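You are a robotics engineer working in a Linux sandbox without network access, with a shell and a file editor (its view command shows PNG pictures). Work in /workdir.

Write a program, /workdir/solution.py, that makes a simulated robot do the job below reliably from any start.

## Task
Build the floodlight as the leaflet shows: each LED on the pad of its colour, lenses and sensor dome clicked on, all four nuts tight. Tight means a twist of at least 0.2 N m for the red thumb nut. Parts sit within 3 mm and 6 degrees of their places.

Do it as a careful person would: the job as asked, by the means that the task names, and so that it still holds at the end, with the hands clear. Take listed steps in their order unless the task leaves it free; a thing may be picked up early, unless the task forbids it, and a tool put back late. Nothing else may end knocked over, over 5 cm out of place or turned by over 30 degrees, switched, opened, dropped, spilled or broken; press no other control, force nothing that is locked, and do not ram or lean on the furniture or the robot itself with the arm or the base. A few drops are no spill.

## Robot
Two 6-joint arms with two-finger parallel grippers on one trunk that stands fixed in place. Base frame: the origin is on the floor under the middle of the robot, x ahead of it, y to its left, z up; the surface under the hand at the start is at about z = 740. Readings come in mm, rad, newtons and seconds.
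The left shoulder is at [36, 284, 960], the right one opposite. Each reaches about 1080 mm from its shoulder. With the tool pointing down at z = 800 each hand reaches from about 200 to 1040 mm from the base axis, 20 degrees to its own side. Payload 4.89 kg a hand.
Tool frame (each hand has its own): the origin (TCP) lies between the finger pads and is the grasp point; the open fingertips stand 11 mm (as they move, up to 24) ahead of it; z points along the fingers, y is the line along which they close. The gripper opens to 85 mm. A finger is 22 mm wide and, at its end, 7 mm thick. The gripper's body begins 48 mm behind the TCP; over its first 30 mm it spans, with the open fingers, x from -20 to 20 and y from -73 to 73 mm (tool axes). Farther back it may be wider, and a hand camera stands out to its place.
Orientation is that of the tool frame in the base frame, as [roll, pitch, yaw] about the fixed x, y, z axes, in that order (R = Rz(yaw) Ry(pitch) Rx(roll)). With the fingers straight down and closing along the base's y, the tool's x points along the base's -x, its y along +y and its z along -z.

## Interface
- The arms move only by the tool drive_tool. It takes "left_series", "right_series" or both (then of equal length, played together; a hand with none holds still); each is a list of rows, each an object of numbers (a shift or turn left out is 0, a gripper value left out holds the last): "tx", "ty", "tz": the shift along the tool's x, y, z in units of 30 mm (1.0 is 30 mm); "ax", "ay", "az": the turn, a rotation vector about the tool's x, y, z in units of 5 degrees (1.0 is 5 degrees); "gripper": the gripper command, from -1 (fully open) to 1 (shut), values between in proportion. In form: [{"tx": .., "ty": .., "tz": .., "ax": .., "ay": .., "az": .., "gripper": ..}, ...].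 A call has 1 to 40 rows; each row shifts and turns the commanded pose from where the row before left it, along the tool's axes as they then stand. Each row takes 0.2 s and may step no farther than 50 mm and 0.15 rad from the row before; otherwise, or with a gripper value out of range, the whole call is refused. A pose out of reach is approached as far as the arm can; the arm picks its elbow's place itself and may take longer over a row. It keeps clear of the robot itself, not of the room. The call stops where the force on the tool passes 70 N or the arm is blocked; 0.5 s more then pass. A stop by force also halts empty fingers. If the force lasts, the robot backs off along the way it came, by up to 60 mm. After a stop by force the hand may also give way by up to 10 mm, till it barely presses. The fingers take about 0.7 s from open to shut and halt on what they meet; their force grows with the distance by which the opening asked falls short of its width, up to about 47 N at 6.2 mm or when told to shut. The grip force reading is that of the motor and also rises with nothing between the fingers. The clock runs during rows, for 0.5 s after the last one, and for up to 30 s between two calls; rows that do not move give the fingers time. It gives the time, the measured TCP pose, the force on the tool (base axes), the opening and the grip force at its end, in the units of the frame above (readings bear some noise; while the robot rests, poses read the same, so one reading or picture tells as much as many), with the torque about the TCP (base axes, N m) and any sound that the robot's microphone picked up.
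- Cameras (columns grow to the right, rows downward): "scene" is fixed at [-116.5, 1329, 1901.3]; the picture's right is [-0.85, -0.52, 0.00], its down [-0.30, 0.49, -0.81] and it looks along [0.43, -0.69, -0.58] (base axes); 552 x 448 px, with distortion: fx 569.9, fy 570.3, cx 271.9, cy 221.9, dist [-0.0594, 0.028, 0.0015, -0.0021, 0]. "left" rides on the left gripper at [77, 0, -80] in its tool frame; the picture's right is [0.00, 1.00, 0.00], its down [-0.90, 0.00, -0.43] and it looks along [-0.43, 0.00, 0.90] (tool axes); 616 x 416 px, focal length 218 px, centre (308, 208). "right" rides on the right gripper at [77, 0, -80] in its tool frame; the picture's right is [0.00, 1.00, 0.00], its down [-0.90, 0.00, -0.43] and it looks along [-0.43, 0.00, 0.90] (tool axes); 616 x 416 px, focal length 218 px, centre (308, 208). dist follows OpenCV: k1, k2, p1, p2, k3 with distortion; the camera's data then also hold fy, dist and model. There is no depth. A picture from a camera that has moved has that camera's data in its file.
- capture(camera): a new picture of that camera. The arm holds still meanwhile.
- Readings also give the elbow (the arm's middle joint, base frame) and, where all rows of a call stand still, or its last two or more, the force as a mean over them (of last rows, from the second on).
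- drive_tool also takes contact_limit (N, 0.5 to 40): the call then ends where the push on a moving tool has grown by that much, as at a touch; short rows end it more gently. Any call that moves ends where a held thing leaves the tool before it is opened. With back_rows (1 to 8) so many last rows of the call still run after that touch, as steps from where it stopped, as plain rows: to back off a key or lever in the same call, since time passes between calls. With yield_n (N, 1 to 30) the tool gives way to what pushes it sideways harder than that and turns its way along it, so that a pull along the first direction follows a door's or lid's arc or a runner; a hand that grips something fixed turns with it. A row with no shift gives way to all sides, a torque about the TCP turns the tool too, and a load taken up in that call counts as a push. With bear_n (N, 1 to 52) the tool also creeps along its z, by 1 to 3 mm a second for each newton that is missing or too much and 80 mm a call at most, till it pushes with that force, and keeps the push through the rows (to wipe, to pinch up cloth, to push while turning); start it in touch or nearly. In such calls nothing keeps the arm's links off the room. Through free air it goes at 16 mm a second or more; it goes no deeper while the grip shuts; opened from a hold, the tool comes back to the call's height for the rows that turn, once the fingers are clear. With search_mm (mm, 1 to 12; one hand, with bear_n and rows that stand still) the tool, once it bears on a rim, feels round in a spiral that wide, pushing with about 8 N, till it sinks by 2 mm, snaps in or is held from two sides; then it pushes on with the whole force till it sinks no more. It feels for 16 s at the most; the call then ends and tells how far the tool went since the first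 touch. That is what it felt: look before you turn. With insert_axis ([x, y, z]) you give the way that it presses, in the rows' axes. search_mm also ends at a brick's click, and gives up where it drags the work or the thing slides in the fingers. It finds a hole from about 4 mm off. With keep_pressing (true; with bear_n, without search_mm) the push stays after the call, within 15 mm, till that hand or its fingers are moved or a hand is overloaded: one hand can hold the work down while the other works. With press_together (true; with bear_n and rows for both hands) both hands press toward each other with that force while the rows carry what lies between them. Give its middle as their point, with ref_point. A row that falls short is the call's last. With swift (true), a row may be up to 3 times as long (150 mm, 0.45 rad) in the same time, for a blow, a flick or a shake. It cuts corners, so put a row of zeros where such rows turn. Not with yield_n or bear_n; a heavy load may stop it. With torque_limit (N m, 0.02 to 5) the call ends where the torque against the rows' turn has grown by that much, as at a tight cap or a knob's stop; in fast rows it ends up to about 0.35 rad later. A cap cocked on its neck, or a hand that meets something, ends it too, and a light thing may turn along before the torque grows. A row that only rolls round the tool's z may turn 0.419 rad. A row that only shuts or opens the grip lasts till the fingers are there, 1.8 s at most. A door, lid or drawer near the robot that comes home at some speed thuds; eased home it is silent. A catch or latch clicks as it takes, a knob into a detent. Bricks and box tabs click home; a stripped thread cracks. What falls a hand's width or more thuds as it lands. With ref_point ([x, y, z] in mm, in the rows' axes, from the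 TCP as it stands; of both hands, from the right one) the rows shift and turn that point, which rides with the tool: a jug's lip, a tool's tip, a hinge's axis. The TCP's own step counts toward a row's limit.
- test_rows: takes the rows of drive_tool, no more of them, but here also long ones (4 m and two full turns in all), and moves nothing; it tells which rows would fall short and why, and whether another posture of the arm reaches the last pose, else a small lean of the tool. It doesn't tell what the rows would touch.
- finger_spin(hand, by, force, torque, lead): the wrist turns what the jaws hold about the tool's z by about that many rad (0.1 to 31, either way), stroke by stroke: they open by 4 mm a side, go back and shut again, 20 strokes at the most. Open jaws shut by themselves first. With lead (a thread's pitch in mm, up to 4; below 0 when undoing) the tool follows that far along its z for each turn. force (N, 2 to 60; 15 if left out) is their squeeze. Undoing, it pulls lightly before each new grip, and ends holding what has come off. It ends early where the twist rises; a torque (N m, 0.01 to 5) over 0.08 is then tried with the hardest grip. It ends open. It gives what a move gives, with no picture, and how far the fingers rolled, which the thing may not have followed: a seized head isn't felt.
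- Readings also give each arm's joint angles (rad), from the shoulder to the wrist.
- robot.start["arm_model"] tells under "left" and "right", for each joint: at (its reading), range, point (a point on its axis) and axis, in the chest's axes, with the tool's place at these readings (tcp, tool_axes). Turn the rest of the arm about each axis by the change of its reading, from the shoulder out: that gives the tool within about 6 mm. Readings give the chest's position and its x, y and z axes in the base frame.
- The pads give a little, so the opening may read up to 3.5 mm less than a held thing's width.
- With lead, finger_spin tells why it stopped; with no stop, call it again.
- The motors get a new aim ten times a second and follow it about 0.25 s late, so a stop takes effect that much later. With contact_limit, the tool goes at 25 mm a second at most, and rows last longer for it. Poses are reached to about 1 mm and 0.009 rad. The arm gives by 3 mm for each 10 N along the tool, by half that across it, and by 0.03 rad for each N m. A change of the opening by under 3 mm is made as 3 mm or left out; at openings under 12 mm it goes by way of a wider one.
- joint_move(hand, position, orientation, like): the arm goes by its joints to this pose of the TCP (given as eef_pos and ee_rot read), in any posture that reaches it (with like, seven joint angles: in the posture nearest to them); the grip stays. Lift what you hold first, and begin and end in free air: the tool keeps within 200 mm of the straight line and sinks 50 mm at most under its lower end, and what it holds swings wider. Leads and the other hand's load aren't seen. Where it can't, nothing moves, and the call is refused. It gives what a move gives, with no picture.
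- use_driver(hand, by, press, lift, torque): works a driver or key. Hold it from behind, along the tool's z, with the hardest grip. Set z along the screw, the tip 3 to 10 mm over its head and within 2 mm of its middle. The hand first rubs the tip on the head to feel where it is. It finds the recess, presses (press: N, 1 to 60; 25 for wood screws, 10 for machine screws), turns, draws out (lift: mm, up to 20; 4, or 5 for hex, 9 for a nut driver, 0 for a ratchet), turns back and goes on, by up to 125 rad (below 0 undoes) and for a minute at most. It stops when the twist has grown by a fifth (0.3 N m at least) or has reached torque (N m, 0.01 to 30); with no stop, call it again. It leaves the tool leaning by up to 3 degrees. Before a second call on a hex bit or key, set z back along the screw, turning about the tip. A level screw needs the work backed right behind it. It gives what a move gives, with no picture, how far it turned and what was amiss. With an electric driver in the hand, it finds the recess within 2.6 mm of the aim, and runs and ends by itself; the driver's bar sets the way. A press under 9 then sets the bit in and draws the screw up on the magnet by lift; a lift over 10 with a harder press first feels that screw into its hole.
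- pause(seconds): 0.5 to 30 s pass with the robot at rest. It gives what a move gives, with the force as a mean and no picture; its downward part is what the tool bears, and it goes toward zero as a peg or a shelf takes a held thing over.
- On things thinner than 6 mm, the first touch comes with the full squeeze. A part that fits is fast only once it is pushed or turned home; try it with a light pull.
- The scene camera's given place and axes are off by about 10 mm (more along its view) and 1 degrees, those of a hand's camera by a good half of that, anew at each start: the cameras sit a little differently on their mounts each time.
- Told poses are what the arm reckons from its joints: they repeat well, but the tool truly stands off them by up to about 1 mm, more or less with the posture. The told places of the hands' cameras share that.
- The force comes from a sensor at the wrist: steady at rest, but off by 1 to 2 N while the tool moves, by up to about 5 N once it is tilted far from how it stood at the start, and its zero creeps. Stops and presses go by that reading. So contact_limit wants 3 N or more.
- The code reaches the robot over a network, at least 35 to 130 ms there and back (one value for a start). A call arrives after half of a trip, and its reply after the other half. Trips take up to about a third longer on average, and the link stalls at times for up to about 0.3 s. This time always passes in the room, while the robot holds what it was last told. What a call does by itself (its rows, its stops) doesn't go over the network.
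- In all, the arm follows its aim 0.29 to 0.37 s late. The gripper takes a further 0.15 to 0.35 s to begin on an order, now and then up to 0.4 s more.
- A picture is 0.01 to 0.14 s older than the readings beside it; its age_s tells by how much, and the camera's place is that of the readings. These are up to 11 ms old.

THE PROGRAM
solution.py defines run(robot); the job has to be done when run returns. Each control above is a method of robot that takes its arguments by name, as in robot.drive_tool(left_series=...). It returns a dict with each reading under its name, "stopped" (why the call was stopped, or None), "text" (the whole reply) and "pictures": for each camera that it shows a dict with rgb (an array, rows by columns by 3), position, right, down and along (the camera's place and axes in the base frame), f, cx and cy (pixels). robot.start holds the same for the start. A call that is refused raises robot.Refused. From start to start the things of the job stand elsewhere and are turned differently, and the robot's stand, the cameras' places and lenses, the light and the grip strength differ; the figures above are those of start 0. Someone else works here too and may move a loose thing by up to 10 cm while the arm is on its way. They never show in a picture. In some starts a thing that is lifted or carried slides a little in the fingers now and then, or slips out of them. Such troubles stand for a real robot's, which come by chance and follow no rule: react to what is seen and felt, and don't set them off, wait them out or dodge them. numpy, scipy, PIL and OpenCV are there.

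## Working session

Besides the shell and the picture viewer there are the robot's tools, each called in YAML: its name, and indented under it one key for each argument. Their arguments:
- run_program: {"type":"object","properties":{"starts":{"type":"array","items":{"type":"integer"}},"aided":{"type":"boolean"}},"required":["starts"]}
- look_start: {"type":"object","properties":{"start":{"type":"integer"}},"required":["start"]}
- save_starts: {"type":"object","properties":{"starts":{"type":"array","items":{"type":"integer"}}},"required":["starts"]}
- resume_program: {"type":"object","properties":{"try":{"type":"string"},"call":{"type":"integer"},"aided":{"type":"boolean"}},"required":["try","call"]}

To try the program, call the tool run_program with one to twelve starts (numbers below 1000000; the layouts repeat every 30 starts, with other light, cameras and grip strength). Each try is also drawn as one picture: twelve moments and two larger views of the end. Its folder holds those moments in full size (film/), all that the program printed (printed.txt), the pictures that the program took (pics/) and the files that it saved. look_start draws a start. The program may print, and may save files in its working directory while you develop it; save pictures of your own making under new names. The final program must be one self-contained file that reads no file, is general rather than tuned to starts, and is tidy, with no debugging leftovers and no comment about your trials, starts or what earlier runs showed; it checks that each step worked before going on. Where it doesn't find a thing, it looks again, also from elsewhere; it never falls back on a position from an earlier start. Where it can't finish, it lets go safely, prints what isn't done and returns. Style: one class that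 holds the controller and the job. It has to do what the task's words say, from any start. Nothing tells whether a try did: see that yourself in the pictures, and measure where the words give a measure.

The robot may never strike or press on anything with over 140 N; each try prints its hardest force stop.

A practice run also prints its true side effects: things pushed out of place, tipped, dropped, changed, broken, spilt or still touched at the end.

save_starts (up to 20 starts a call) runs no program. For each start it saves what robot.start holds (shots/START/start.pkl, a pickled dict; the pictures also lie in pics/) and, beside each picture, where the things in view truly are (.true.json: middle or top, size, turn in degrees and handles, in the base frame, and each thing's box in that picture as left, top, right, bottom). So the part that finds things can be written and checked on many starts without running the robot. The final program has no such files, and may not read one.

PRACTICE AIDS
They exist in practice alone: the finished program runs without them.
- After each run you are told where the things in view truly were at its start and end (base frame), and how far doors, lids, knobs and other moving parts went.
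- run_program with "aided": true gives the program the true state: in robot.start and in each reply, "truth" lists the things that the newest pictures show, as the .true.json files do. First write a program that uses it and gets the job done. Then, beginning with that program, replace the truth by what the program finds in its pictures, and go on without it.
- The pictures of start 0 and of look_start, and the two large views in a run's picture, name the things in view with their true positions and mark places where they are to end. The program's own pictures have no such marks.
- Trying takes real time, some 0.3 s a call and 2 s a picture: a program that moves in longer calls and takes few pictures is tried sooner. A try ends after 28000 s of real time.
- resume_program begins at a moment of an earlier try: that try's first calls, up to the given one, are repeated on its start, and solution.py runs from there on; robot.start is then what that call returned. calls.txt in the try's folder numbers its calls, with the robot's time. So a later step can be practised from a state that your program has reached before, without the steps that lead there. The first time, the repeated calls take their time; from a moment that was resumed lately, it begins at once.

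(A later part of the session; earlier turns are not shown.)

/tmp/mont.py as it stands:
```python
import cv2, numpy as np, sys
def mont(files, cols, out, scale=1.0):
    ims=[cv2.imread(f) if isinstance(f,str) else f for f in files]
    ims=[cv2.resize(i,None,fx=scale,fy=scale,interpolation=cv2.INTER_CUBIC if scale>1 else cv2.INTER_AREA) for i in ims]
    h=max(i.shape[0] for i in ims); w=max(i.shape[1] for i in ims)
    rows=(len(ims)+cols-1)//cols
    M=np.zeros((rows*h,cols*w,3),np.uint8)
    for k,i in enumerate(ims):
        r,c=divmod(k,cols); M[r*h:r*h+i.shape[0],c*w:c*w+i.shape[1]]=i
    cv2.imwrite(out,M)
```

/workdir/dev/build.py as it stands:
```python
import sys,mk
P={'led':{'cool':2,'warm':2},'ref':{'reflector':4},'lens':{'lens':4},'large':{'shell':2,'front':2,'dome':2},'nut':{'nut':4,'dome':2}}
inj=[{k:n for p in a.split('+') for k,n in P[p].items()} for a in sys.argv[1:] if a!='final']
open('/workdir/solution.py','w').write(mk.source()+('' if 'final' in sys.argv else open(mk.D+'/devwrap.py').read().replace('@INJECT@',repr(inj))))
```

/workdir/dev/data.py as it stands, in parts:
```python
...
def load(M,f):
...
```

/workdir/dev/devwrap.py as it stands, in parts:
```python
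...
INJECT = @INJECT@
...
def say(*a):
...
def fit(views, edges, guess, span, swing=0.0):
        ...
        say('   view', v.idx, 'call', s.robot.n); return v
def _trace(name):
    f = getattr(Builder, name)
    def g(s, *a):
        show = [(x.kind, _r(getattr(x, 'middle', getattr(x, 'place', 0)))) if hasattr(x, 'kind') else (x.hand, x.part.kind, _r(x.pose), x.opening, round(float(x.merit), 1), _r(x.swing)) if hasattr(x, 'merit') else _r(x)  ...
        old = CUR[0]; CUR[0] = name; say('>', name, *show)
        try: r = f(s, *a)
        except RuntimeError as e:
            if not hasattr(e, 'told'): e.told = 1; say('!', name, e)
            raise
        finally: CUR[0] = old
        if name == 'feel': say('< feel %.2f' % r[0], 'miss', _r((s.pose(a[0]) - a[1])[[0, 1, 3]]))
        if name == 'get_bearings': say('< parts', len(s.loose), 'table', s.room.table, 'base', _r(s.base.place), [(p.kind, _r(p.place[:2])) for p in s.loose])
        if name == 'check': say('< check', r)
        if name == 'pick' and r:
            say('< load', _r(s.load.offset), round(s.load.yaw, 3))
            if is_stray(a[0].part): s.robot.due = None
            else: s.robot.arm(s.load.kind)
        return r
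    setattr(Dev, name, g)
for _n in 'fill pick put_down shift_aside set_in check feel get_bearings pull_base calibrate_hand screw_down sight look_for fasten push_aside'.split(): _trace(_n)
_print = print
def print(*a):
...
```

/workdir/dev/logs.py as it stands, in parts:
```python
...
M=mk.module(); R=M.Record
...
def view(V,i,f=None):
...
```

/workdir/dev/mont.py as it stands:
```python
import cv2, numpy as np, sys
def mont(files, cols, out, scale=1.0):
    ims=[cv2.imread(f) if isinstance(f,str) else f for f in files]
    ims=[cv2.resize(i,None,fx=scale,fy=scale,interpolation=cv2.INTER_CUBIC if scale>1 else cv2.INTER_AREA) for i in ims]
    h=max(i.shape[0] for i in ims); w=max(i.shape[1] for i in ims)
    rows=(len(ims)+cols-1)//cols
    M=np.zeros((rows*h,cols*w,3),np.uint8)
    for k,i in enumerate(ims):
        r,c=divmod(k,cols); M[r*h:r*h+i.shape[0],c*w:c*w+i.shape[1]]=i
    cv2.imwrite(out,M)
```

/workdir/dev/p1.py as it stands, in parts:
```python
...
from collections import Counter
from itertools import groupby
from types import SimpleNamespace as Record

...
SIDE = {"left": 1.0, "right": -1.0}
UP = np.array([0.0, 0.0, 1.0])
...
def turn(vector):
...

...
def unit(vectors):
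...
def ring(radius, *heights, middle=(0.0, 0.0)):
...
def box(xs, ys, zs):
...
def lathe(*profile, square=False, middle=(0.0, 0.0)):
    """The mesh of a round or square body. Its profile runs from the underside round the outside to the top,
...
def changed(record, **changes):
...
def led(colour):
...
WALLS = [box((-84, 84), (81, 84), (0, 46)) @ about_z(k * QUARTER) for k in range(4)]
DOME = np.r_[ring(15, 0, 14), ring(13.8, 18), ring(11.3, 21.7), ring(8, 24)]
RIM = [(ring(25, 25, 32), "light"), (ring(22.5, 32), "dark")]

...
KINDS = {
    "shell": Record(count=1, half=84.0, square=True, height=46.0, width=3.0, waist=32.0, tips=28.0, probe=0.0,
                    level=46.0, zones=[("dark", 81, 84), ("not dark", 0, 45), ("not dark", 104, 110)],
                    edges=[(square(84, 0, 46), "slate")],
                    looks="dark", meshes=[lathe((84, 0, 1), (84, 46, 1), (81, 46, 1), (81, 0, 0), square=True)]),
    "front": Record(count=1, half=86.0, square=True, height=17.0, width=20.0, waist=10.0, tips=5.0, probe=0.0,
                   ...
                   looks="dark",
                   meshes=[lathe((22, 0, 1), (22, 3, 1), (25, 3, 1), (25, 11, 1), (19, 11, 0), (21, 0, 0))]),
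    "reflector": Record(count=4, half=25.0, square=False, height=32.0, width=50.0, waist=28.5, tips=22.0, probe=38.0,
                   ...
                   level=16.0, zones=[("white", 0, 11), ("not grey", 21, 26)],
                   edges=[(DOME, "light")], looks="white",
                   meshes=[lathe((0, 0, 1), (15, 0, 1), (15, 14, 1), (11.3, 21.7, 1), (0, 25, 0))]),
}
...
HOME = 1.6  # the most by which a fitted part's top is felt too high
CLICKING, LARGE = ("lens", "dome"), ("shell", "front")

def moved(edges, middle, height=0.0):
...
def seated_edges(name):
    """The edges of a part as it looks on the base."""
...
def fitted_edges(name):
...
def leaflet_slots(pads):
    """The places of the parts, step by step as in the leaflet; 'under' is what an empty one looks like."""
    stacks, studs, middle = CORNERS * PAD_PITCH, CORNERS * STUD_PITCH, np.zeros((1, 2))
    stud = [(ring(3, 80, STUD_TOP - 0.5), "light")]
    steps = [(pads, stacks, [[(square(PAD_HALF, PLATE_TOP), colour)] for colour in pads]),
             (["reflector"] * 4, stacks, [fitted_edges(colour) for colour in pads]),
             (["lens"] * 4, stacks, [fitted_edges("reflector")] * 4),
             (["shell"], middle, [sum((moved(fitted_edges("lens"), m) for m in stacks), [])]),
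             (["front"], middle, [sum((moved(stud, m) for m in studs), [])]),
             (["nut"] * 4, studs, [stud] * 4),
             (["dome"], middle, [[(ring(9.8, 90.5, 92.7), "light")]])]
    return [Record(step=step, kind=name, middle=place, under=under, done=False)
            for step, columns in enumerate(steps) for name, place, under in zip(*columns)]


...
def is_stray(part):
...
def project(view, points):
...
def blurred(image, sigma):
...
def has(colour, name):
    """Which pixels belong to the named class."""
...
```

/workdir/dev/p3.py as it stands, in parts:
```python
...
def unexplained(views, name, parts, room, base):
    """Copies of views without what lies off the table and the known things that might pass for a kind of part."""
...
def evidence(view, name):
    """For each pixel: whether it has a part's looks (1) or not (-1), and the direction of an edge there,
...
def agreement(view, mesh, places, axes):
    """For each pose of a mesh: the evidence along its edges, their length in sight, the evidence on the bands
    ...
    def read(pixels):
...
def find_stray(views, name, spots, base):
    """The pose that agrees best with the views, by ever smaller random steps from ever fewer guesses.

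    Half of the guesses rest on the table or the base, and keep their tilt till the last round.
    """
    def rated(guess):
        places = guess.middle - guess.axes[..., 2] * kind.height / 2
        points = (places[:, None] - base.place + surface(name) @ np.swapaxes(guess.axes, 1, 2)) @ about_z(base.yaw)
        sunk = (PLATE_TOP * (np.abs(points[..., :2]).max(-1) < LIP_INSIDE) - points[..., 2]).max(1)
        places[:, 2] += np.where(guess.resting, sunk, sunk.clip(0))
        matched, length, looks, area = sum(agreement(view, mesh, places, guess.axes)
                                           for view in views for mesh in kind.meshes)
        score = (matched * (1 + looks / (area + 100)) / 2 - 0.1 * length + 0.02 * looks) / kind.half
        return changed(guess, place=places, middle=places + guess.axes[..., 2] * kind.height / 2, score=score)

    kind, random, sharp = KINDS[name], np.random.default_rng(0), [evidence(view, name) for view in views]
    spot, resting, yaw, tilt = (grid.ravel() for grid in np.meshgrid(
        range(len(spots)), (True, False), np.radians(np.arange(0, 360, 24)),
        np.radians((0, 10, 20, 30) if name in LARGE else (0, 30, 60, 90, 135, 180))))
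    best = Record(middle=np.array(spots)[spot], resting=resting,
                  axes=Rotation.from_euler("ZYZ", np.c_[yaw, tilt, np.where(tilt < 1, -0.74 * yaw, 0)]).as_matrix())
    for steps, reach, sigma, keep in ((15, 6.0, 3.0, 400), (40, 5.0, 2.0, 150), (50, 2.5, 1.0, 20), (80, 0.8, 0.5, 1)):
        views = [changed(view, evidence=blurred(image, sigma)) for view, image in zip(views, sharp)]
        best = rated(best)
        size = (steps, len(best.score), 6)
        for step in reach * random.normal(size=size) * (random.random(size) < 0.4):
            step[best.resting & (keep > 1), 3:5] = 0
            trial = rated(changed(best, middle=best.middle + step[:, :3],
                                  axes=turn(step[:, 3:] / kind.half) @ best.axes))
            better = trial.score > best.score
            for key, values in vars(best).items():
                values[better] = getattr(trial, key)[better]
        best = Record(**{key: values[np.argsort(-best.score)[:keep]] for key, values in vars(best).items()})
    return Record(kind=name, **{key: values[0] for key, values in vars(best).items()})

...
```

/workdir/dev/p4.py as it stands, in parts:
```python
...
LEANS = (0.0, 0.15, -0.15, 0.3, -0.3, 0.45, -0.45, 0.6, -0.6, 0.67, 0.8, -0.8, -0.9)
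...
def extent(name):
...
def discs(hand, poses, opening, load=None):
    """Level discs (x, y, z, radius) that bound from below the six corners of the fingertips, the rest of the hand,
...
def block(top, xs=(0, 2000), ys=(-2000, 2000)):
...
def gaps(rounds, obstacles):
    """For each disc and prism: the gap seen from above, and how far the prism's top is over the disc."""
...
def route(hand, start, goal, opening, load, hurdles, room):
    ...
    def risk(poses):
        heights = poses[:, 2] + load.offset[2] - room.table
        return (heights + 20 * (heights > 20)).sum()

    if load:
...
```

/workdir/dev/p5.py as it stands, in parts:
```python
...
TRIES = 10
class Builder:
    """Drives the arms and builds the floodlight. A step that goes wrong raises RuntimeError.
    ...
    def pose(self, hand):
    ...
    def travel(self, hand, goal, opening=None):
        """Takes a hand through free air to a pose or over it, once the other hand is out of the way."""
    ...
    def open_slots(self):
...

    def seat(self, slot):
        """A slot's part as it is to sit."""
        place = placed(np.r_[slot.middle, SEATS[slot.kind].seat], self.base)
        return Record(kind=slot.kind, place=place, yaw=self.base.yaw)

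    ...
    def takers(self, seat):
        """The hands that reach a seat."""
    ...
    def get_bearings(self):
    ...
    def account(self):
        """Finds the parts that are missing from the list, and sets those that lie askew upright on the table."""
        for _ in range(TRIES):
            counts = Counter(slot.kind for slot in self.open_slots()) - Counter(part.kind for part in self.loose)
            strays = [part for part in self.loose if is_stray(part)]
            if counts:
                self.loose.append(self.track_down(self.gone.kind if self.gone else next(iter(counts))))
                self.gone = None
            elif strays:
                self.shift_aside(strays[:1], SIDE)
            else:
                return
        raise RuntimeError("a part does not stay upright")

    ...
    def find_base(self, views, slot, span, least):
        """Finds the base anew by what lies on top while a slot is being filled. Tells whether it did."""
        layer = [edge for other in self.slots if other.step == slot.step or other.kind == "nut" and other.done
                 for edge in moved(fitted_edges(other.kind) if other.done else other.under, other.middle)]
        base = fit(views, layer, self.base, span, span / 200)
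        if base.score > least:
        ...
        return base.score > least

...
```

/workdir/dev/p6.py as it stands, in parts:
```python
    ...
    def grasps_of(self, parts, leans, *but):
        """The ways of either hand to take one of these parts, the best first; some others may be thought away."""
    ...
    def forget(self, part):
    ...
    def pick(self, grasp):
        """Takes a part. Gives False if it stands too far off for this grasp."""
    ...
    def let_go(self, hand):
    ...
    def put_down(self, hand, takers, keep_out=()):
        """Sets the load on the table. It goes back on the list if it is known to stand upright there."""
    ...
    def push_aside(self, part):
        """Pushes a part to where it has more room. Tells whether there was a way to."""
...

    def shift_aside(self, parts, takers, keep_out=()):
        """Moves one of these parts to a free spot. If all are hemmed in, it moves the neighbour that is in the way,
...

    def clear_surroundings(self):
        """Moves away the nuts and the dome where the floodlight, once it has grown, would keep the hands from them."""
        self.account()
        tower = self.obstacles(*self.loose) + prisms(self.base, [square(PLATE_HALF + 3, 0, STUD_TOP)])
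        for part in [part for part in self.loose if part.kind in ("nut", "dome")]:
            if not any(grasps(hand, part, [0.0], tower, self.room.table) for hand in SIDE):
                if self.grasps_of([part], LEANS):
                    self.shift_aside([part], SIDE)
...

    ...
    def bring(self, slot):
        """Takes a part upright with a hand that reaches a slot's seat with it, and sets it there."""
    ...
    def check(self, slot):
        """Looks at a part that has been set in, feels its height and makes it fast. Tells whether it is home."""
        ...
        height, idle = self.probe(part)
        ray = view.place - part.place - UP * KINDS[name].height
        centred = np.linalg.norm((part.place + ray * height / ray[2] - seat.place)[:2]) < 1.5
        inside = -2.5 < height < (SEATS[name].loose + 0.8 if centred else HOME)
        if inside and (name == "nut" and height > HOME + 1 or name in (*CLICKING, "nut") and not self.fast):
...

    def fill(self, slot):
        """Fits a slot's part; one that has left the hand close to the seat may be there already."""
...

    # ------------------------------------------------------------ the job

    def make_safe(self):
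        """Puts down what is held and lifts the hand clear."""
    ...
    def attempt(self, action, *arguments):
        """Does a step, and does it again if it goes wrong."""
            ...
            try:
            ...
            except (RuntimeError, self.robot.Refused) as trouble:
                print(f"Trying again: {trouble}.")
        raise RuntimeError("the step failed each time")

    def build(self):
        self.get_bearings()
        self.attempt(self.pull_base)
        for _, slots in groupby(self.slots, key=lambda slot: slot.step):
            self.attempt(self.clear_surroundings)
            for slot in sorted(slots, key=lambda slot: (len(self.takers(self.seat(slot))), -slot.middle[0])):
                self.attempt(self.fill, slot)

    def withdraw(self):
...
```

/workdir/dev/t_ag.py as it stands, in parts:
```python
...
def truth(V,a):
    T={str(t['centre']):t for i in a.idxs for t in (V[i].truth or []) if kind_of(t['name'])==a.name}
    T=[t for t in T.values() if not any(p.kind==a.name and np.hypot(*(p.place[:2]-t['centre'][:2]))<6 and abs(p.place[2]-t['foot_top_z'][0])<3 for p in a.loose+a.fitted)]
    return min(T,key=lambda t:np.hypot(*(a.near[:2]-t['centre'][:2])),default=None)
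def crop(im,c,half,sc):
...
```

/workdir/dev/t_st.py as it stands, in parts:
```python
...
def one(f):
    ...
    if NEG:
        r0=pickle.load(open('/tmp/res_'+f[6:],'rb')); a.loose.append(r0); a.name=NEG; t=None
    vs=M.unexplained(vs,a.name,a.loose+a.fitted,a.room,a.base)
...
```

View /workdir/dev/m.png

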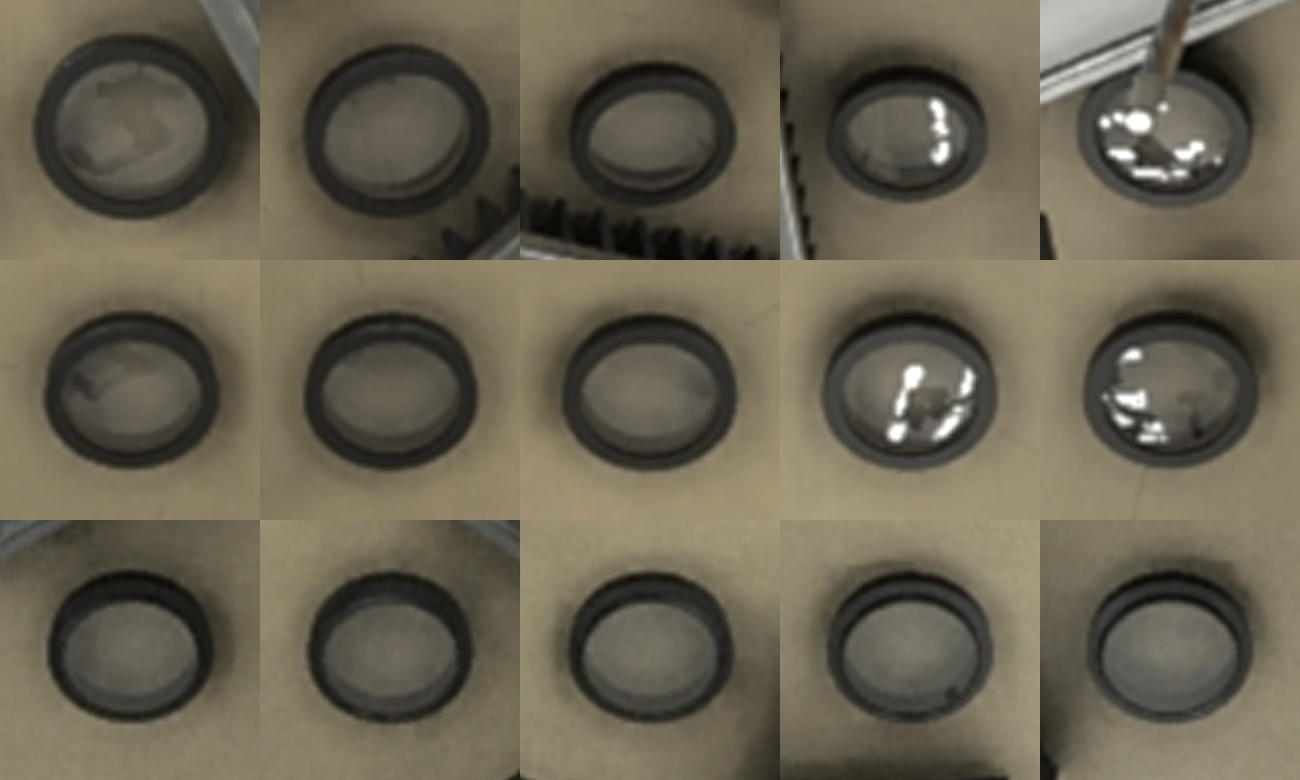

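```bash
cd /workdir/dev && export OMP_NUM_THREADS=1 OPENBLAS_NUM_THREADS=1; python - <<'E'
s=open('p3.py').read()
s=s.replace('''        score = (matched * (1 + looks / (area + 100)) / 2 - 0.1 * length + 0.02 * looks) / kind.half
''','''        weight = (1 + looks / (area + 100)) * np.where(guess.resting, 0.5, 0.43)
        score = (weight * matched - 0.1 * length + 0.02 * looks) / kind.half
''').replace("Half of the guesses rest on the table or the base, and keep their tilt till the last round.","Half of the guesses rest on the table or the base. These are preferred, and keep their tilt till the last round.")
open('p3.py','w').write(s)
E
python t_st.py > /tmp/all.txt; cat > t_sum.py <<'E'
import re,collections,numpy as np
good=collections.defaultdict(list); bad=[]
for l in open('/tmp/all.txt'):
    m=re.match(r'(\S+)_(\w+) off +(\d+) spot (.*) T +(\d+) z *(\d+) \| tilt +(\d+) d (\S+) sc (\S+)',l)
    if not m: bad.append(l.strip()); continue
    n,k,off,spot,T,z,t,d,sc=m.groups()
    if abs(int(T)-int(t))<8 and float(d)<3: good[k,int(T)//25*25].append(int(sc))
    elif int(off)<170: bad.append(re.sub(' +',' ',l.strip()))
    else: good[k,'neg'].append(int(sc))
for k in sorted(good,key=str): print(k,sorted(good[k]))
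print('\n'.join(bad))
E
python t_sum.py
```

```text
('cool', 0) [20, 63, 68, 69, 71, 71, 72, 72, 72, 73, 73, 76]
('lens', 'neg') [4, 4, 6, 8, 8, 9, 10, 11, 11]
('lens', 0) [29, 38, 49, 50, 51, 54, 54, 55, 56, 56, 56, 57, 57, 58, 67, 72]
('lens', 175) [51, 52, 62, 63]
('lens', 25) [22, 27, 28, 28, 28, 29, 29, 29]
('lens', 75) [40, 46, 47, 48, 48, 50]
('nut', 0) [34, 35, 38, 43, 43, 44, 45, 47, 49]
('reflector', 'neg') [5, 5, 6, 7, 7, 8, 9]
('reflector', 0) [42, 43, 46, 46, 47, 47, 47, 47, 49, 49, 50]
('reflector', 175) [23, 27]
('reflector', 25) [26, 30]
('reflector', 50) [17, 17, 17, 22, 22, 24, 24, 25, 25, 25, 25, 28, 30]
('shell', 0) [46, 66, 78, 79]
('warm', 0) [31, 42, 54, 55, 57, 59, 60, 61, 62, 63, 64, 64, 64, 64, 65, 65, 66, 66, 66, 66, 67, 67, 69, 69, 70, 70]
('warm', 75) [35, 45]
021_90_119_reflector off 464 spot None T  61 z 18
021_90_124_reflector off 542 spot None T  61 z 18
021_91_179_lens off 317 spot None T  90 z 25
021_91_184_lens off 317 spot None T  90 z 25
022_100_080_lens off 96 spot (154, 3) T 42 z 48 | tilt 59 d 241.9 sc 8 3s
022_100_117_lens off 150 spot (166, 4) T 42 z 48 | tilt 104 d 191.3 sc 6 3s
022_93_037_lens off 0 spot (0, 5) T 0 z 5 | tilt 176 d 2.7 sc 55 4s
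022_93_049_lens off 0 spot (1, 5) T 0 z 5 | tilt 176 d 2.9 sc 54 4s
022_93_055_lens off 47 spot (1, 5) T 0 z 5 | tilt 178 d 2.3 sc 50 4s
022_94_170_nut | tilt   2 at [768. -53. 833.] sc 32 3s
022_95_029_dome | tilt   5 at [596.  28. 754.] sc 25 3s
022_95_034_dome | tilt  10 at [596.  28. 755.] sc 26 3s
022_96_112_shell off 45 spot (57, 1) T 27 z 59 | tilt 27 d 4.7 sc 35 5s
022_99_136_nut | tilt   3 at [581. -54. 833.] sc 36 3s
022_99_143_nut | tilt   3 at [582. -54. 832.] sc 34 3s
```

```bash
cd /workdir/dev && cat > t_fits.py <<'E'
import re,sys,glob,collections,numpy as np
D=collections.defaultdict(list)
for f in glob.glob(f'../runs/{sys.argv[1]}*/trace.txt'):
    cur=None
    for l in open(f):
        m=re.match(r"> (sight|check|pick|set_in|look_for)\W+(?:left|right)?\W*(\w+)",l)
        if m: cur=m.groups(); n=0
        m=re.match(r"   fit \d+ n \d+ at .* d \[(.*), (.*)\] dyaw (\S+) sc (\S+)",l)
        if m and cur: D[cur[0],{'cool':'led','warm':'led'}.get(cur[1],cur[1]),n].append([float(x) for x in m.groups()]); n+=1
for k in sorted(D):
    a=np.array(D[k]); d=np.hypot(a[:,0],a[:,1])
    print(*k,len(a),'d %.1f/%.1f/%.1f'%tuple(np.percentile(d,[50,90,100])),'yaw %.1f/%.1f'%tuple(np.percentile(abs(a[:,2]),[90,100])),'sc %.2f/%.2f/%.2f'%tuple(np.percentile(a[:,3],[0,10,50])))
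E
python t_fits.py 022
```

```text
check dome 0 9 d 0.4/0.5/0.7 yaw 0.2/0.2 sc 0.36/0.42/0.48
check dome 1 9 d 0.9/1.4/1.5 yaw 0.0/0.0 sc 0.61/0.61/0.65
check front 0 9 d 0.3/0.4/0.4 yaw 0.1/0.1 sc 0.88/0.88/0.93
check front 1 9 d 0.8/1.2/1.5 yaw 0.4/0.5 sc 0.63/0.65/0.68
check led 0 44 d 0.2/0.5/1.1 yaw 0.3/0.9 sc 0.46/0.58/0.71
check led 1 44 d 0.7/1.3/13.3 yaw 1.0/3.0 sc 0.36/0.57/0.72
check lens 0 39 d 0.5/1.9/3.3 yaw 1.4/3.4 sc 0.25/0.40/0.49
check lens 1 39 d 1.1/2.9/7.5 yaw 0.0/0.0 sc 0.26/0.81/0.89
check nut 0 42 d 0.4/5.0/7.7 yaw 3.0/4.6 sc 0.49/0.54/0.61
check nut 1 42 d 1.0/6.5/13.8 yaw 0.0/0.0 sc 0.03/0.48/0.55
check reflector 0 44 d 0.4/1.2/1.8 yaw 1.0/1.7 sc 0.44/0.47/0.53
check reflector 1 44 d 1.2/1.8/2.4 yaw 0.0/0.0 sc 0.27/0.70/0.78
check shell 0 10 d 0.3/0.5/0.7 yaw 0.4/0.8 sc 0.43/0.46/0.52
check shell 1 10 d 0.6/1.8/5.4 yaw 0.7/0.7 sc 0.58/0.63/0.70
pick dome 0 11 d 1.0/2.3/18.7 yaw 0.0/0.0 sc 0.13/0.52/0.62
pick front 0 11 d 0.3/0.6/0.9 yaw 0.1/3.5 sc 0.68/0.69/0.73
pick led 0 52 d 0.6/1.4/18.8 yaw 1.0/8.2 sc 0.00/0.73/0.94
pick lens 0 50 d 0.5/0.9/13.6 yaw 0.0/0.0 sc 0.06/0.94/0.98
pick nut 0 44 d 0.5/0.9/3.3 yaw 0.0/0.0 sc 0.86/0.89/0.94
pick reflector 0 51 d 0.4/0.9/7.2 yaw 0.0/0.0 sc 0.63/0.69/0.78
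pick shell 0 14 d 0.4/1.0/2.6 yaw 0.2/0.3 sc 0.67/0.68/0.74
set_in shell 0 10 d 2.7/4.7/6.8 yaw 0.0/0.0 sc 0.64/0.67/0.76
sight dome 0 9 d 0.7/2.8/4.6 yaw 2.0/2.8 sc 0.50/0.52/0.55
sight dome 1 9 d 0.3/1.0/1.3 yaw 0.0/0.0 sc 0.90/0.92/0.97
sight front 0 11 d 0.5/1.4/1.6 yaw 0.8/0.8 sc 0.74/0.82/0.96
sight front 1 11 d 0.0/0.1/0.1 yaw 0.0/0.0 sc 0.74/0.82/0.98
sight led 0 55 d 0.4/1.3/19.4 yaw 0.3/0.5 sc 0.66/0.76/0.91
sight led 1 55 d 0.1/0.3/0.6 yaw 0.0/0.0 sc 0.79/0.97/1.00
sight lens 0 45 d 0.4/1.1/1.9 yaw 0.9/1.5 sc 0.49/0.56/0.65
sight lens 1 45 d 0.3/0.7/0.9 yaw 0.0/0.0 sc 0.67/0.69/0.75
sight nut 0 39 d 0.4/4.7/5.3 yaw 2.8/3.1 sc 0.67/0.74/0.81
sight nut 1 39 d 0.1/0.2/0.6 yaw 0.0/0.0 sc 0.79/0.94/1.00
sight reflector 0 47 d 0.5/1.2/2.4 yaw 1.4/2.0 sc 0.54/0.57/0.62
sight reflector 1 47 d 0.4/0.9/1.1 yaw 0.0/0.0 sc 0.59/0.62/0.72
sight shell 0 11 d 0.7/2.3/3.3 yaw 1.2/3.5 sc 0.53/0.59/0.69
sight shell 1 11 d 0.0/0.0/0.1 yaw 0.0/0.0 sc 0.52/0.59/0.70
```

```bash
cd /workdir/dev && export OMP_NUM_THREADS=1 OPENBLAS_NUM_THREADS=1; cat > t_prof.py <<'E'
from t_ag import *
# edge evidence over (r, z) for level parts: circles, near half and far half
name=sys.argv[1]; K=M.KINDS[name]; H={}
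rs=np.arange(0.5,K.half+4,0.25); zs=np.arange(-2,K.height+3,0.25)
for f in sorted(glob.glob(f'cases/*{name}*')):
    a,V,t=pickle.load(open(f,'rb'))
    try: r=pickle.load(open('/tmp/res_'+f[6:],'rb'))
    except: continue
    tilt=t.get('tilt') if t else 0
    if tilt not in (0,180) or np.hypot(*(a.near-r.middle)[:2])>60: continue
    vs=[view(V,i) for i in a.idxs]; z0=t['foot_top_z'][0] if t else 740
    for v in vs:
        ev=M.evidence(v,name); to=np.arctan2(*(v.place-r.middle)[1::-1])
        for half in (0,1):
            an=to+half*np.pi+np.linspace(-1.5,1.5,16)
            P=np.stack(np.broadcast_arrays(r.middle[0]+rs[None,:,None]*np.cos(an),r.middle[1]+rs[None,:,None]*np.sin(an),z0+zs[:,None,None]),-1)
            c=M.project(v,P).astype(np.float32).view(np.complex64)[...,0]; run=np.diff(c,axis=-1); mid=(c[...,1:]+c[...,:-1])/2
            e=cv2.remap(ev,mid.real.reshape(len(zs),-1),mid.imag.reshape(len(zs),-1),1).reshape(*mid.shape,3); u=(run/abs(run))**2
            H.setdefault((tilt,half),[]).append((u.real*e[...,1]+u.imag*e[...,2]).mean(-1))
ims=[]
for k in sorted(H):
    im=cv2.applyColorMap((np.mean(H[k],0)[::-1].clip(0,1)*255).astype(np.uint8),cv2.COLORMAP_JET); im=cv2.resize(im,None,fx=4,fy=4)
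    for r in range(5,int(K.half)+4,5):
        for z in range(0,int(K.height)+3,5): cv2.circle(im,(int((r-0.5)*16+2),int(im.shape[0]-2-(z+2)*16)),2,(255,255,255),-1)
    cv2.putText(im,str(k),(3,15),0,0.5,(255,255,255),1); ims.append(im)
mont(ims,2,'m.png')
E
python t_prof.py lens
```

```text
(no output)
```

View /workdir/dev/m.png

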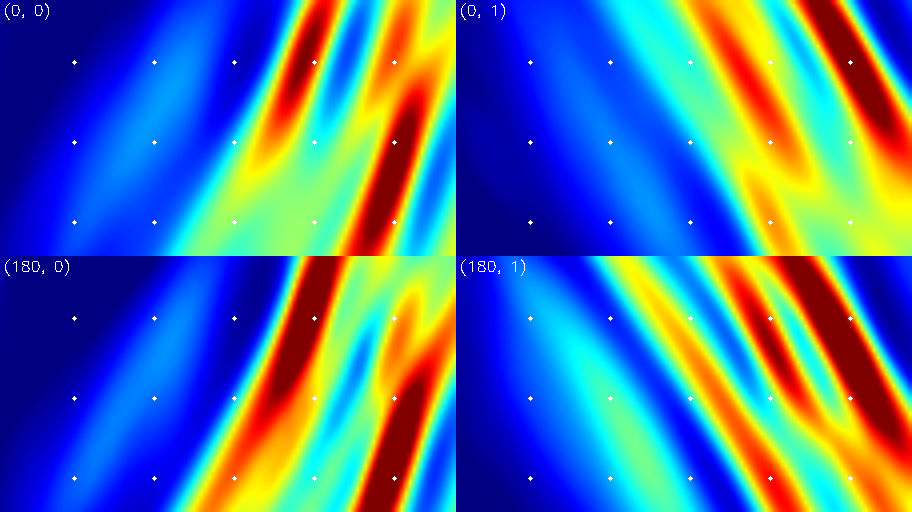

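```bash
cd /workdir/dev && export OMP_NUM_THREADS=1 OPENBLAS_NUM_THREADS=1; python - <<'E'
s=open('p3.py').read()
s=s.replace("step[best.resting & (keep > 1), 3:5] = 0","step[best.resting, 3:5] = 0").replace("These are preferred, and keep their tilt till the last round.","These keep their tilt and are preferred.").replace("(0, 30, 60, 90, 135, 180)","(0, 30, 61, 90, 135, 180)")
open('p3.py','w').write(s)
s=open('p1.py').read()
s=s.replace("lathe((22, 0, 1), (22, 3, 1), (25, 3, 1), (25, 11, 1), (19, 11, 0), (21, 0, 0))","lathe((19.6, 1, 1), (24.7, 3, 1), (24.7, 11, 1), (19, 9.5, 0), (19.6, 1, 0))")
open('p1.py','w').write(s)
E
cat > t_flip.py <<'E'
from t_ag import *
from scipy.optimize import minimize
name=sys.argv[1]; K=M.KINDS[name]
for a in sys.argv[2:]: K.meshes=[M.lathe(*eval(a))]
out=[]
for f in sorted(glob.glob(f'cases/*{name}*')):
    a,V,t=pickle.load(open(f,'rb'))
    try: r=pickle.load(open('/tmp/res_'+f[6:],'rb'))
    except: continue
    tilt=t.get('tilt') if t else 0
    if tilt not in (0,180) or r.score<20: continue
    vs=M.unexplained([view(V,i) for i in a.idxs],name,a.loose+a.fitted,a.room,a.base); z0=a.room.table if r.middle[2]<770 else r.middle[2]-K.height/2
    for v in vs: v.evidence=M.blurred(M.evidence(v,name),0.5)
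    def best(tl,dzs):
        ax=M.turn([0,np.radians(tl),0]); g=M.box(np.arange(-3,3.1,.3),np.arange(-3,3.1,.3),dzs)
        P=np.r_[r.middle[:2],z0+(K.height if tl else 0)]+g
        m,l,k,ar=sum(M.agreement(v,me,P,np.tile(ax,(len(P),1,1))) for v in vs for me in K.meshes)
        return ((m*(1+k/(ar+100))/2-0.1*l+0.02*k)/K.half).max()
    s=best(tilt,[0]); out.append('%d:%.0f %.2f/%.2f'%(tilt,s,best(180-tilt,[0])/s,best(180-tilt,[1,2,3,4])/s))
print('  '.join(out))
E
python t_flip.py lens & python t_flip.py lens "(22,0,1),(22,3,1),(24.7,3,1),(24.7,11,1),(19,9.5,0),(19.6,1,0)" > /tmp/b; wait; cat /tmp/b; python t_flip.py nut; python t_flip.py dome
```

```text
180:54 0.73/0.66  180:66 0.72/0.62  0:63 0.97/1.01  0:43 1.05/1.09  0:45 1.02/1.06  0:44 1.06/1.09  0:40 1.07/1.09  0:50 0.99/1.03  0:43 0.97/1.13  0:59 1.00/1.05  0:45 0.94/1.14  0:50 0.99/1.02  0:48 0.90/1.07  0:51 0.97/1.02  0:49 0.94/1.04  0:47 0.97/1.09  0:47 0.98/1.09  180:62 0.59/0.51  180:70 0.69/0.59  0:46 0.96/1.16
180:47 0.89/0.80  180:61 0.88/0.78  0:73 0.71/0.80  0:50 0.82/0.88  0:53 0.85/0.95  0:52 0.89/0.97  0:48 0.95/0.97  0:58 0.81/0.88  0:50 0.82/0.90  0:69 0.75/0.87  0:53 0.79/0.89  0:58 0.73/0.77  0:57 0.73/0.81  0:58 0.69/0.77  0:57 0.78/0.81  0:54 0.77/0.85  0:56 0.79/0.86  180:54 0.79/0.68  180:64 0.86/0.75  0:55 0.82/0.90
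0:43 0.54/0.82  0:36 0.14/0.66  0:48 0.53/0.81  0:47 0.55/0.83  0:37 0.47/0.76  0:43 0.50/0.80  0:45 0.54/0.84  0:43 0.55/0.81  0:38 0.20/0.69  0:39 0.21/0.73  0:40 0.20/0.72  0:37 0.19/0.73
0:21 0.80/0.81  0:21 0.93/0.88
```

```bash
cd /workdir/dev && export OMP_NUM_THREADS=1 OPENBLAS_NUM_THREADS=1; sed -i 's/lathe((19.6, 1, 1), (24.7, 3, 1), (24.7, 11, 1), (19, 9.5, 0), (19.6, 1, 0))/lathe((22, 0, 1), (22, 3, 1), (24.7, 3, 1), (24.7, 11, 1), (19, 9.5, 0), (19.6, 1, 0))/' p1.py; python t_prof.py dome; cp m.png /tmp/a.png; mv /tmp/res_022_95_029_dome.pkl /tmp/keep.pkl; python - <<'E'
from t_ag import *
ims=[]
for f in ['022_95_029_dome','022_95_034_dome']:
    a,V,t=pickle.load(open(f'cases/{f}.pkl','rb'))
    for i in a.idxs:
        v=view(V,i); c=M.project(v,np.array([596,28,752.])); ims.append(crop(v.rgb[:,:,::-1] if '29' in f else np.dstack([M.has(v.colour,'white'),M.has(v.colour,'grey'),M.has(v.colour,'white')]).astype(np.uint8)*255,c,25,3.6))
mont(ims,5,'m.png'); mont(['m.png','/tmp/a.png'],1,'m.png')
E
mv /tmp/keep.pkl /tmp/res_022_95_029_dome.pkl
```

```text
(no output)
```

View /workdir/dev/m.png

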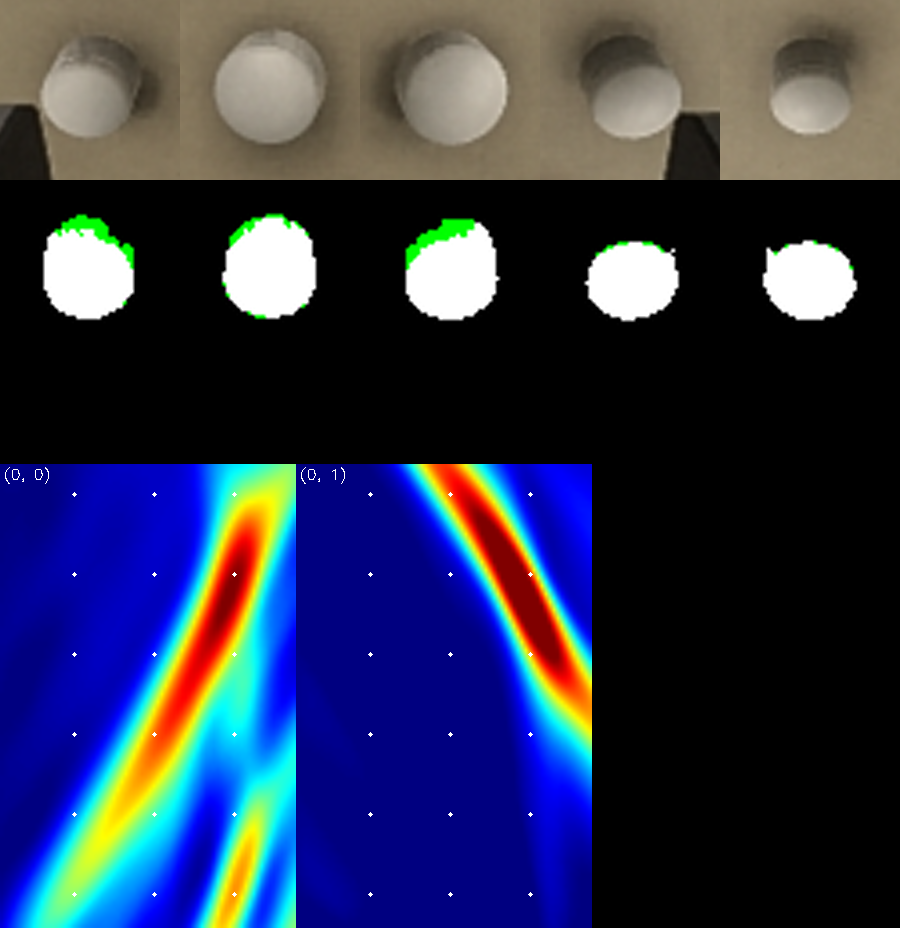

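```bash
cd /workdir/dev && export OMP_NUM_THREADS=1 OPENBLAS_NUM_THREADS=1; python - <<'E'
s=open('p1.py').read()
s=s.replace("lathe((0, 0, 1), (15, 0, 1), (15, 14, 1), (11.3, 21.7, 1), (0, 25, 0))","lathe((10, 0, 1), (15, 0, 1), (14.8, 19, 1), (0, 24, 0))")
open('p1.py','w').write(s)
E
python t_flip.py dome; cat > t_dome.py <<'E'
from logs import *
import os
new=[(np.r_[M.ring(15,0,19),M.ring(8,22.7)],'light')]
new2=[(np.r_[M.ring(14.8,19),M.ring(8,22.7)],'light')]
for run in sorted(os.listdir('../runs')):
    if not run.startswith('022'): continue
    V,F=read(run); o=run[9:]
    for f in F:
        if len(f.edges)==1 and len(f.edges[0][0])==240 and f.res.score>0.3:
            v=view(V,f.idx); to=M.unit((v.place-f.res.place)[:2]); T=[t for t in V[f.idx].truth or [] if 'dome' in t['name']]
            ref=np.array(T[0]['centre'][:2]) if T and f.cur=='pick' else f.guess.place[:2]
            o+=' | '+f.cur[0]+'T'*bool(T)
            for e in (f.edges,new,new2,new+new2):
                r=M.fit([v],e,f.guess,f.span); o+=' %+.1f(%.2f)'%((r.place[:2]-ref)@to,r.score)
    print(o)
E
python t_dome.py
```

```text
0:26 0.33/0.40  0:28 0.40/0.39
100
101 | p -0.2(0.88) +1.0(0.86) +1.2(0.88) +1.1(0.84) | c -0.3(0.63) -0.3(0.85) -0.5(0.57) -0.4(0.75)
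102 | p -1.3(0.57) +0.5(0.85) +0.5(0.88) +0.5(0.86) | c -0.5(0.65) -0.5(1.00) -0.3(0.81) -0.4(0.92)
93 | p +0.8(0.67) +0.7(0.86) +0.8(0.54) +0.7(0.72) | p +0.1(0.75) +1.2(0.89) +1.3(0.90) +1.3(0.86) | c +0.1(0.67) +0.1(1.00) +0.1(0.83) +0.2(0.93)
94 | p +0.2(0.61) +0.9(0.96) +1.1(0.84) +1.0(0.87) | c -0.3(0.61) -0.3(0.95) -0.4(0.71) -0.4(0.85)
95 | p -1.3(0.62) +0.5(0.81) +0.4(0.85) +0.5(0.82) | c -1.0(0.70) -1.1(1.00) -0.6(0.84) -0.9(0.92)
96 | p -2.2(0.52) -0.3(0.81) -0.5(0.86) -0.4(0.81) | c +0.3(0.61) +0.3(0.78) +0.5(0.58) +0.2(0.73)
97 | p -0.3(0.66) +1.4(0.78) +1.4(0.89) +1.4(0.83) | c -1.0(0.71) -0.8(1.00) -0.6(0.84) -0.7(0.94)
98 | p -0.4(0.57) +1.7(0.76) +1.4(0.82) +1.5(0.81) | c -1.3(0.71) -1.2(1.00) -1.1(0.83) -1.2(0.90)
99 | p -1.0(0.69) +0.4(0.70) +0.3(0.90) +0.3(0.81) | c +0.5(0.63) +0.6(1.00) +0.8(0.83) +0.7(0.92)
```

```bash
cd /workdir/dev && python - <<'E'
s=open('p1.py').read()
s=s.replace("DOME = np.r_[ring(15, 0, 14), ring(13.8, 18), ring(11.3, 21.7), ring(8, 24)]\n","")
s=s.replace('edges=[(DOME, "light")], looks="white",','edges=[(np.r_[ring(15, 0, 19), ring(8, 22.7)], "light")], looks="white",')
s=s.replace("under=under, done=False)","under=under, done=False, doubted=False)")
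s=s.replace('CLICKING, LARGE = ("lens", "dome"), ("shell", "front")','CLICKING, LARGE, UNFASTENED = ("lens", "dome"), ("shell", "front"), ("cool", "warm", "reflector")')
open('p1.py','w').write(s)

s=open('p4.py').read()
s=s.replace('''        heights = poses[:, 2] + load.offset[2] - room.table
        return (heights + 20 * (heights > 20)).sum()
''','''        bottoms = discs(hand, poses, opening, load)[:, -1:]
        over_things = (gaps(bottoms, hurdles)[0] < 10).sum((1, 2)) > 1
        return (bottoms[:, 0, 2] - room.table + 25 * over_things).sum()
''')
open('p4.py','w').write(s)

s=open('p5.py').read()
s=s.replace('''        layer = [edge for other in self.slots if other.step == slot.step or other.kind == "nut" and other.done
                 for edge in moved(fitted_edges(other.kind) if other.done else other.under, other.middle)]
''','''        shown = [s for s in self.slots if s.step == slot.step or s.kind in ("front", "nut") and s.done]
        layer = [edge for s in shown for edge in moved(fitted_edges(s.kind) if s.done else s.under, s.middle)]
''')
s=s.replace('''    def seat(self, slot):''','''    def next_slot(self):
        """Within a step of the leaflet, the slots that are hardest to reach come first."""
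        return min(self.open_slots(), key=lambda slot: (slot.step, -slot.middle[0]))

    def exposed_slots(self):
        """The slots whose parts sit loosely, with nothing on top."""
        return [slot for slot in self.slots if slot.done and slot.kind in UNFASTENED and any(
            other.step == slot.step + 1 and (other.middle == slot.middle).all() for other in self.open_slots())]

    def seat(self, slot):''')
s=s.replace("self.shift_aside(strays[:1], SIDE)","self.shift_aside(strays, SIDE)")
open('p5.py','w').write(s)

s=open('p6.py').read()
i=s.index("    def shift_aside"); j=s.index("    def clear_surroundings")
s=s[:i]+'''    def make_room(self, part, keep_out):
        """Frees a part that no hand can take: moves a neighbour, pushes the part, or gives up a fitted neighbour."""
        def apart(other):
            return np.linalg.norm((other.place - part.place)[:2]) - extent(other.kind)

        (x, y, _), reach = part.place, KINDS[part.kind].half + 100
        near = sorted((other for other in self.loose if other is not part and apart(other) < reach), key=apart)
        if self.grasps_of([part], LEANS, *near):
            for other in sorted(near, key=lambda other: not self.grasps_of([part], LEANS, other)):
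                if self.grasps_of([other], LEANS):
                    yard = block(self.room.table + 1, (x - reach, x + reach), (y - reach, y + reach))
                    return self.shift_aside([other], SIDE, [*keep_out, *yard])
        if self.push_aside(part):
            return
        slot = min(self.exposed_slots(), key=lambda slot: apart(self.seat(slot)), default=None)
        if slot is None or apart(self.seat(slot)) > 60:
            self.forget(part)
            raise RuntimeError(f"no hand can take the {part.kind} part")
        slot.done, self.gone = False, self.seat(slot)

    def shift_aside(self, parts, takers, keep_out=()):
        """Moves one of these parts to a free spot, or works toward that."""
        ways = self.grasps_of(parts, LEANS)
        if not ways:
            self.make_room(parts[0], keep_out)
        elif self.pick(ways[0]):
            self.put_down(ways[0].hand, takers, keep_out)

'''+s[j:]
s=s.replace('''            self.account()
            seat, parts = self.seat(slot),''','''            self.account()
            self.inspect()
            if self.next_slot().step < slot.step:
                raise RuntimeError(f"a {self.next_slot().kind} part has to be fitted anew")
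            seat, parts = self.seat(slot),''')
s=s.replace('''        ray = view.place - part.place - UP * KINDS[name].height
        centred = np.linalg.norm((part.place + ray * height / ray[2] - seat.place)[:2]) < 1.5
''','''        seen = fit([view], seated_edges(name), changed(part, place=part.place + UP * height), 6)
        centred = np.linalg.norm((seen.place - seat.place)[:2]) < (3 if name == "nut" else 1.5)
''')
i=s.index("    def fill("); j=s.index("    # ------------------------------------------------------------ the job")
s=s[:i]+'''    def inspect(self):
        """After a mishap: checks the fitted parts that it may have upset."""
        for slot in self.exposed_slots():
            if slot.doubted:
                self.fast = False
                slot.done, slot.doubted = self.check(slot), False
                if not slot.done:
                    self.gone = self.seat(slot)
                    self.account()

    def fill_next(self):
        """Fits the next part; one that has left the hand close to its seat may be there already."""
        slot, gone = self.next_slot(), self.gone
        if not (gone and gone.kind == slot.kind and np.linalg.norm((gone.place - self.seat(slot).place)[:2]) < 40):
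            self.clear_surroundings()
            self.bring(slot)
        if not self.check(slot):
            self.account()
            raise RuntimeError(f"the {slot.kind} part did not sit right")
        slot.done, slot.doubted, self.gone = True, False, None

'''+s[j:]
s=s.replace('''                print(f"Trying again: {trouble}.")
''','''                print(f"Trying again: {trouble}.")
                for slot in self.slots:
                    slot.doubted = True
''')
s=s.replace('''        for _, slots in groupby(self.slots, key=lambda slot: slot.step):
            self.attempt(self.clear_surroundings)
            for slot in sorted(slots, key=lambda slot: (len(self.takers(self.seat(slot))), -slot.middle[0])):
                self.attempt(self.fill, slot)
''','''        for _ in range(len(self.slots) + TRIES):
            self.attempt(self.fill_next)
            if not self.open_slots():
                return
        raise RuntimeError("the parts do not stay in their seats")
''')
open('p6.py','w').write(s)
s=open('p1.py').read(); s=s.replace("from itertools import groupby\n",""); open('p1.py','w').write(s)

s=open('devwrap.py').read()
s=s.replace("'fill pick","'bring make_room pick")
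s=s.replace('''def _trace(name):''','''    def build(s):
        if 'drops' not in s.robot.kinds: return Builder.build(s)
        s.get_bearings(); rng = s.robot.rng; plan = s.robot.kinds['drops']
        for k in rng.permutation(len(plan)):
            name, where = plan[k].split('@'); name = rng.choice(['cool', 'warm']) if name == 'led' else name
            try:
                s.make_safe()
                tgt = {'base': s.base}.get(where) or [p for p in s.loose if p.kind == where][-1]
                g = next(g for g in s.grasps_of([p for p in s.loose if p.kind == name and p is not tgt], [0.0]) if SIDE[g.hand] * tgt.place[1] > -120)
                if not s.pick(g): continue
                xy = tgt.place[:2] + rng.uniform(-1, 1, 2) * (80 if where in ('base', *LARGE) else 20); say('   INJECT', plan[k])
                s.travel(g.hand, np.r_[xy, s.room.table + rng.uniform(15, 70) - s.load.offset[2], s.pose(g.hand)[3:]]); s.let_go(g.hand)
                for n in range(3):
                    try: s.make_safe(); s.account(); say('! OK'); break
                    except RuntimeError as e: say('! retry', e)
                else:
                    say('! LOST'); s.make_safe(); s.gone = None
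                    T = [t for ts in s.robot.truth for t in ts]; s.loose = [p for p in s.loose if not is_stray(p)]
                    for nm, c in (Counter(x.kind for x in s.open_slots()) - Counter(p.kind for p in s.loose)).items():
                        for x in [x for x in s.slots if x.kind == nm][:c]: s.slots = [y for y in s.slots if y is not x]
            except (StopIteration, IndexError): pass
            except RuntimeError as e:
                say('! prep', e); s.attempt(s.account)
def _trace(name):''')
open('devwrap.py','w').write(s)
s=open('build.py').read()
s=s.replace("P={","P={'d1':{'drops':'lens@front lens@front reflector@front reflector@shell nut@front nut@shell dome@front dome@shell dome@base led@shell lens@lens reflector@reflector nut@base lens@shell'.split()},'d2':{'drops':'front@base shell@base front@lens shell@reflector shell@nut front@nut dome@base dome@base nut@base nut@base'.split()},")
open('build.py','w').write(s)
E
python build.py d1 && python -c "
import sys; sys.path.insert(0,'/workdir'); import solution"
```

```text
(no output)
```

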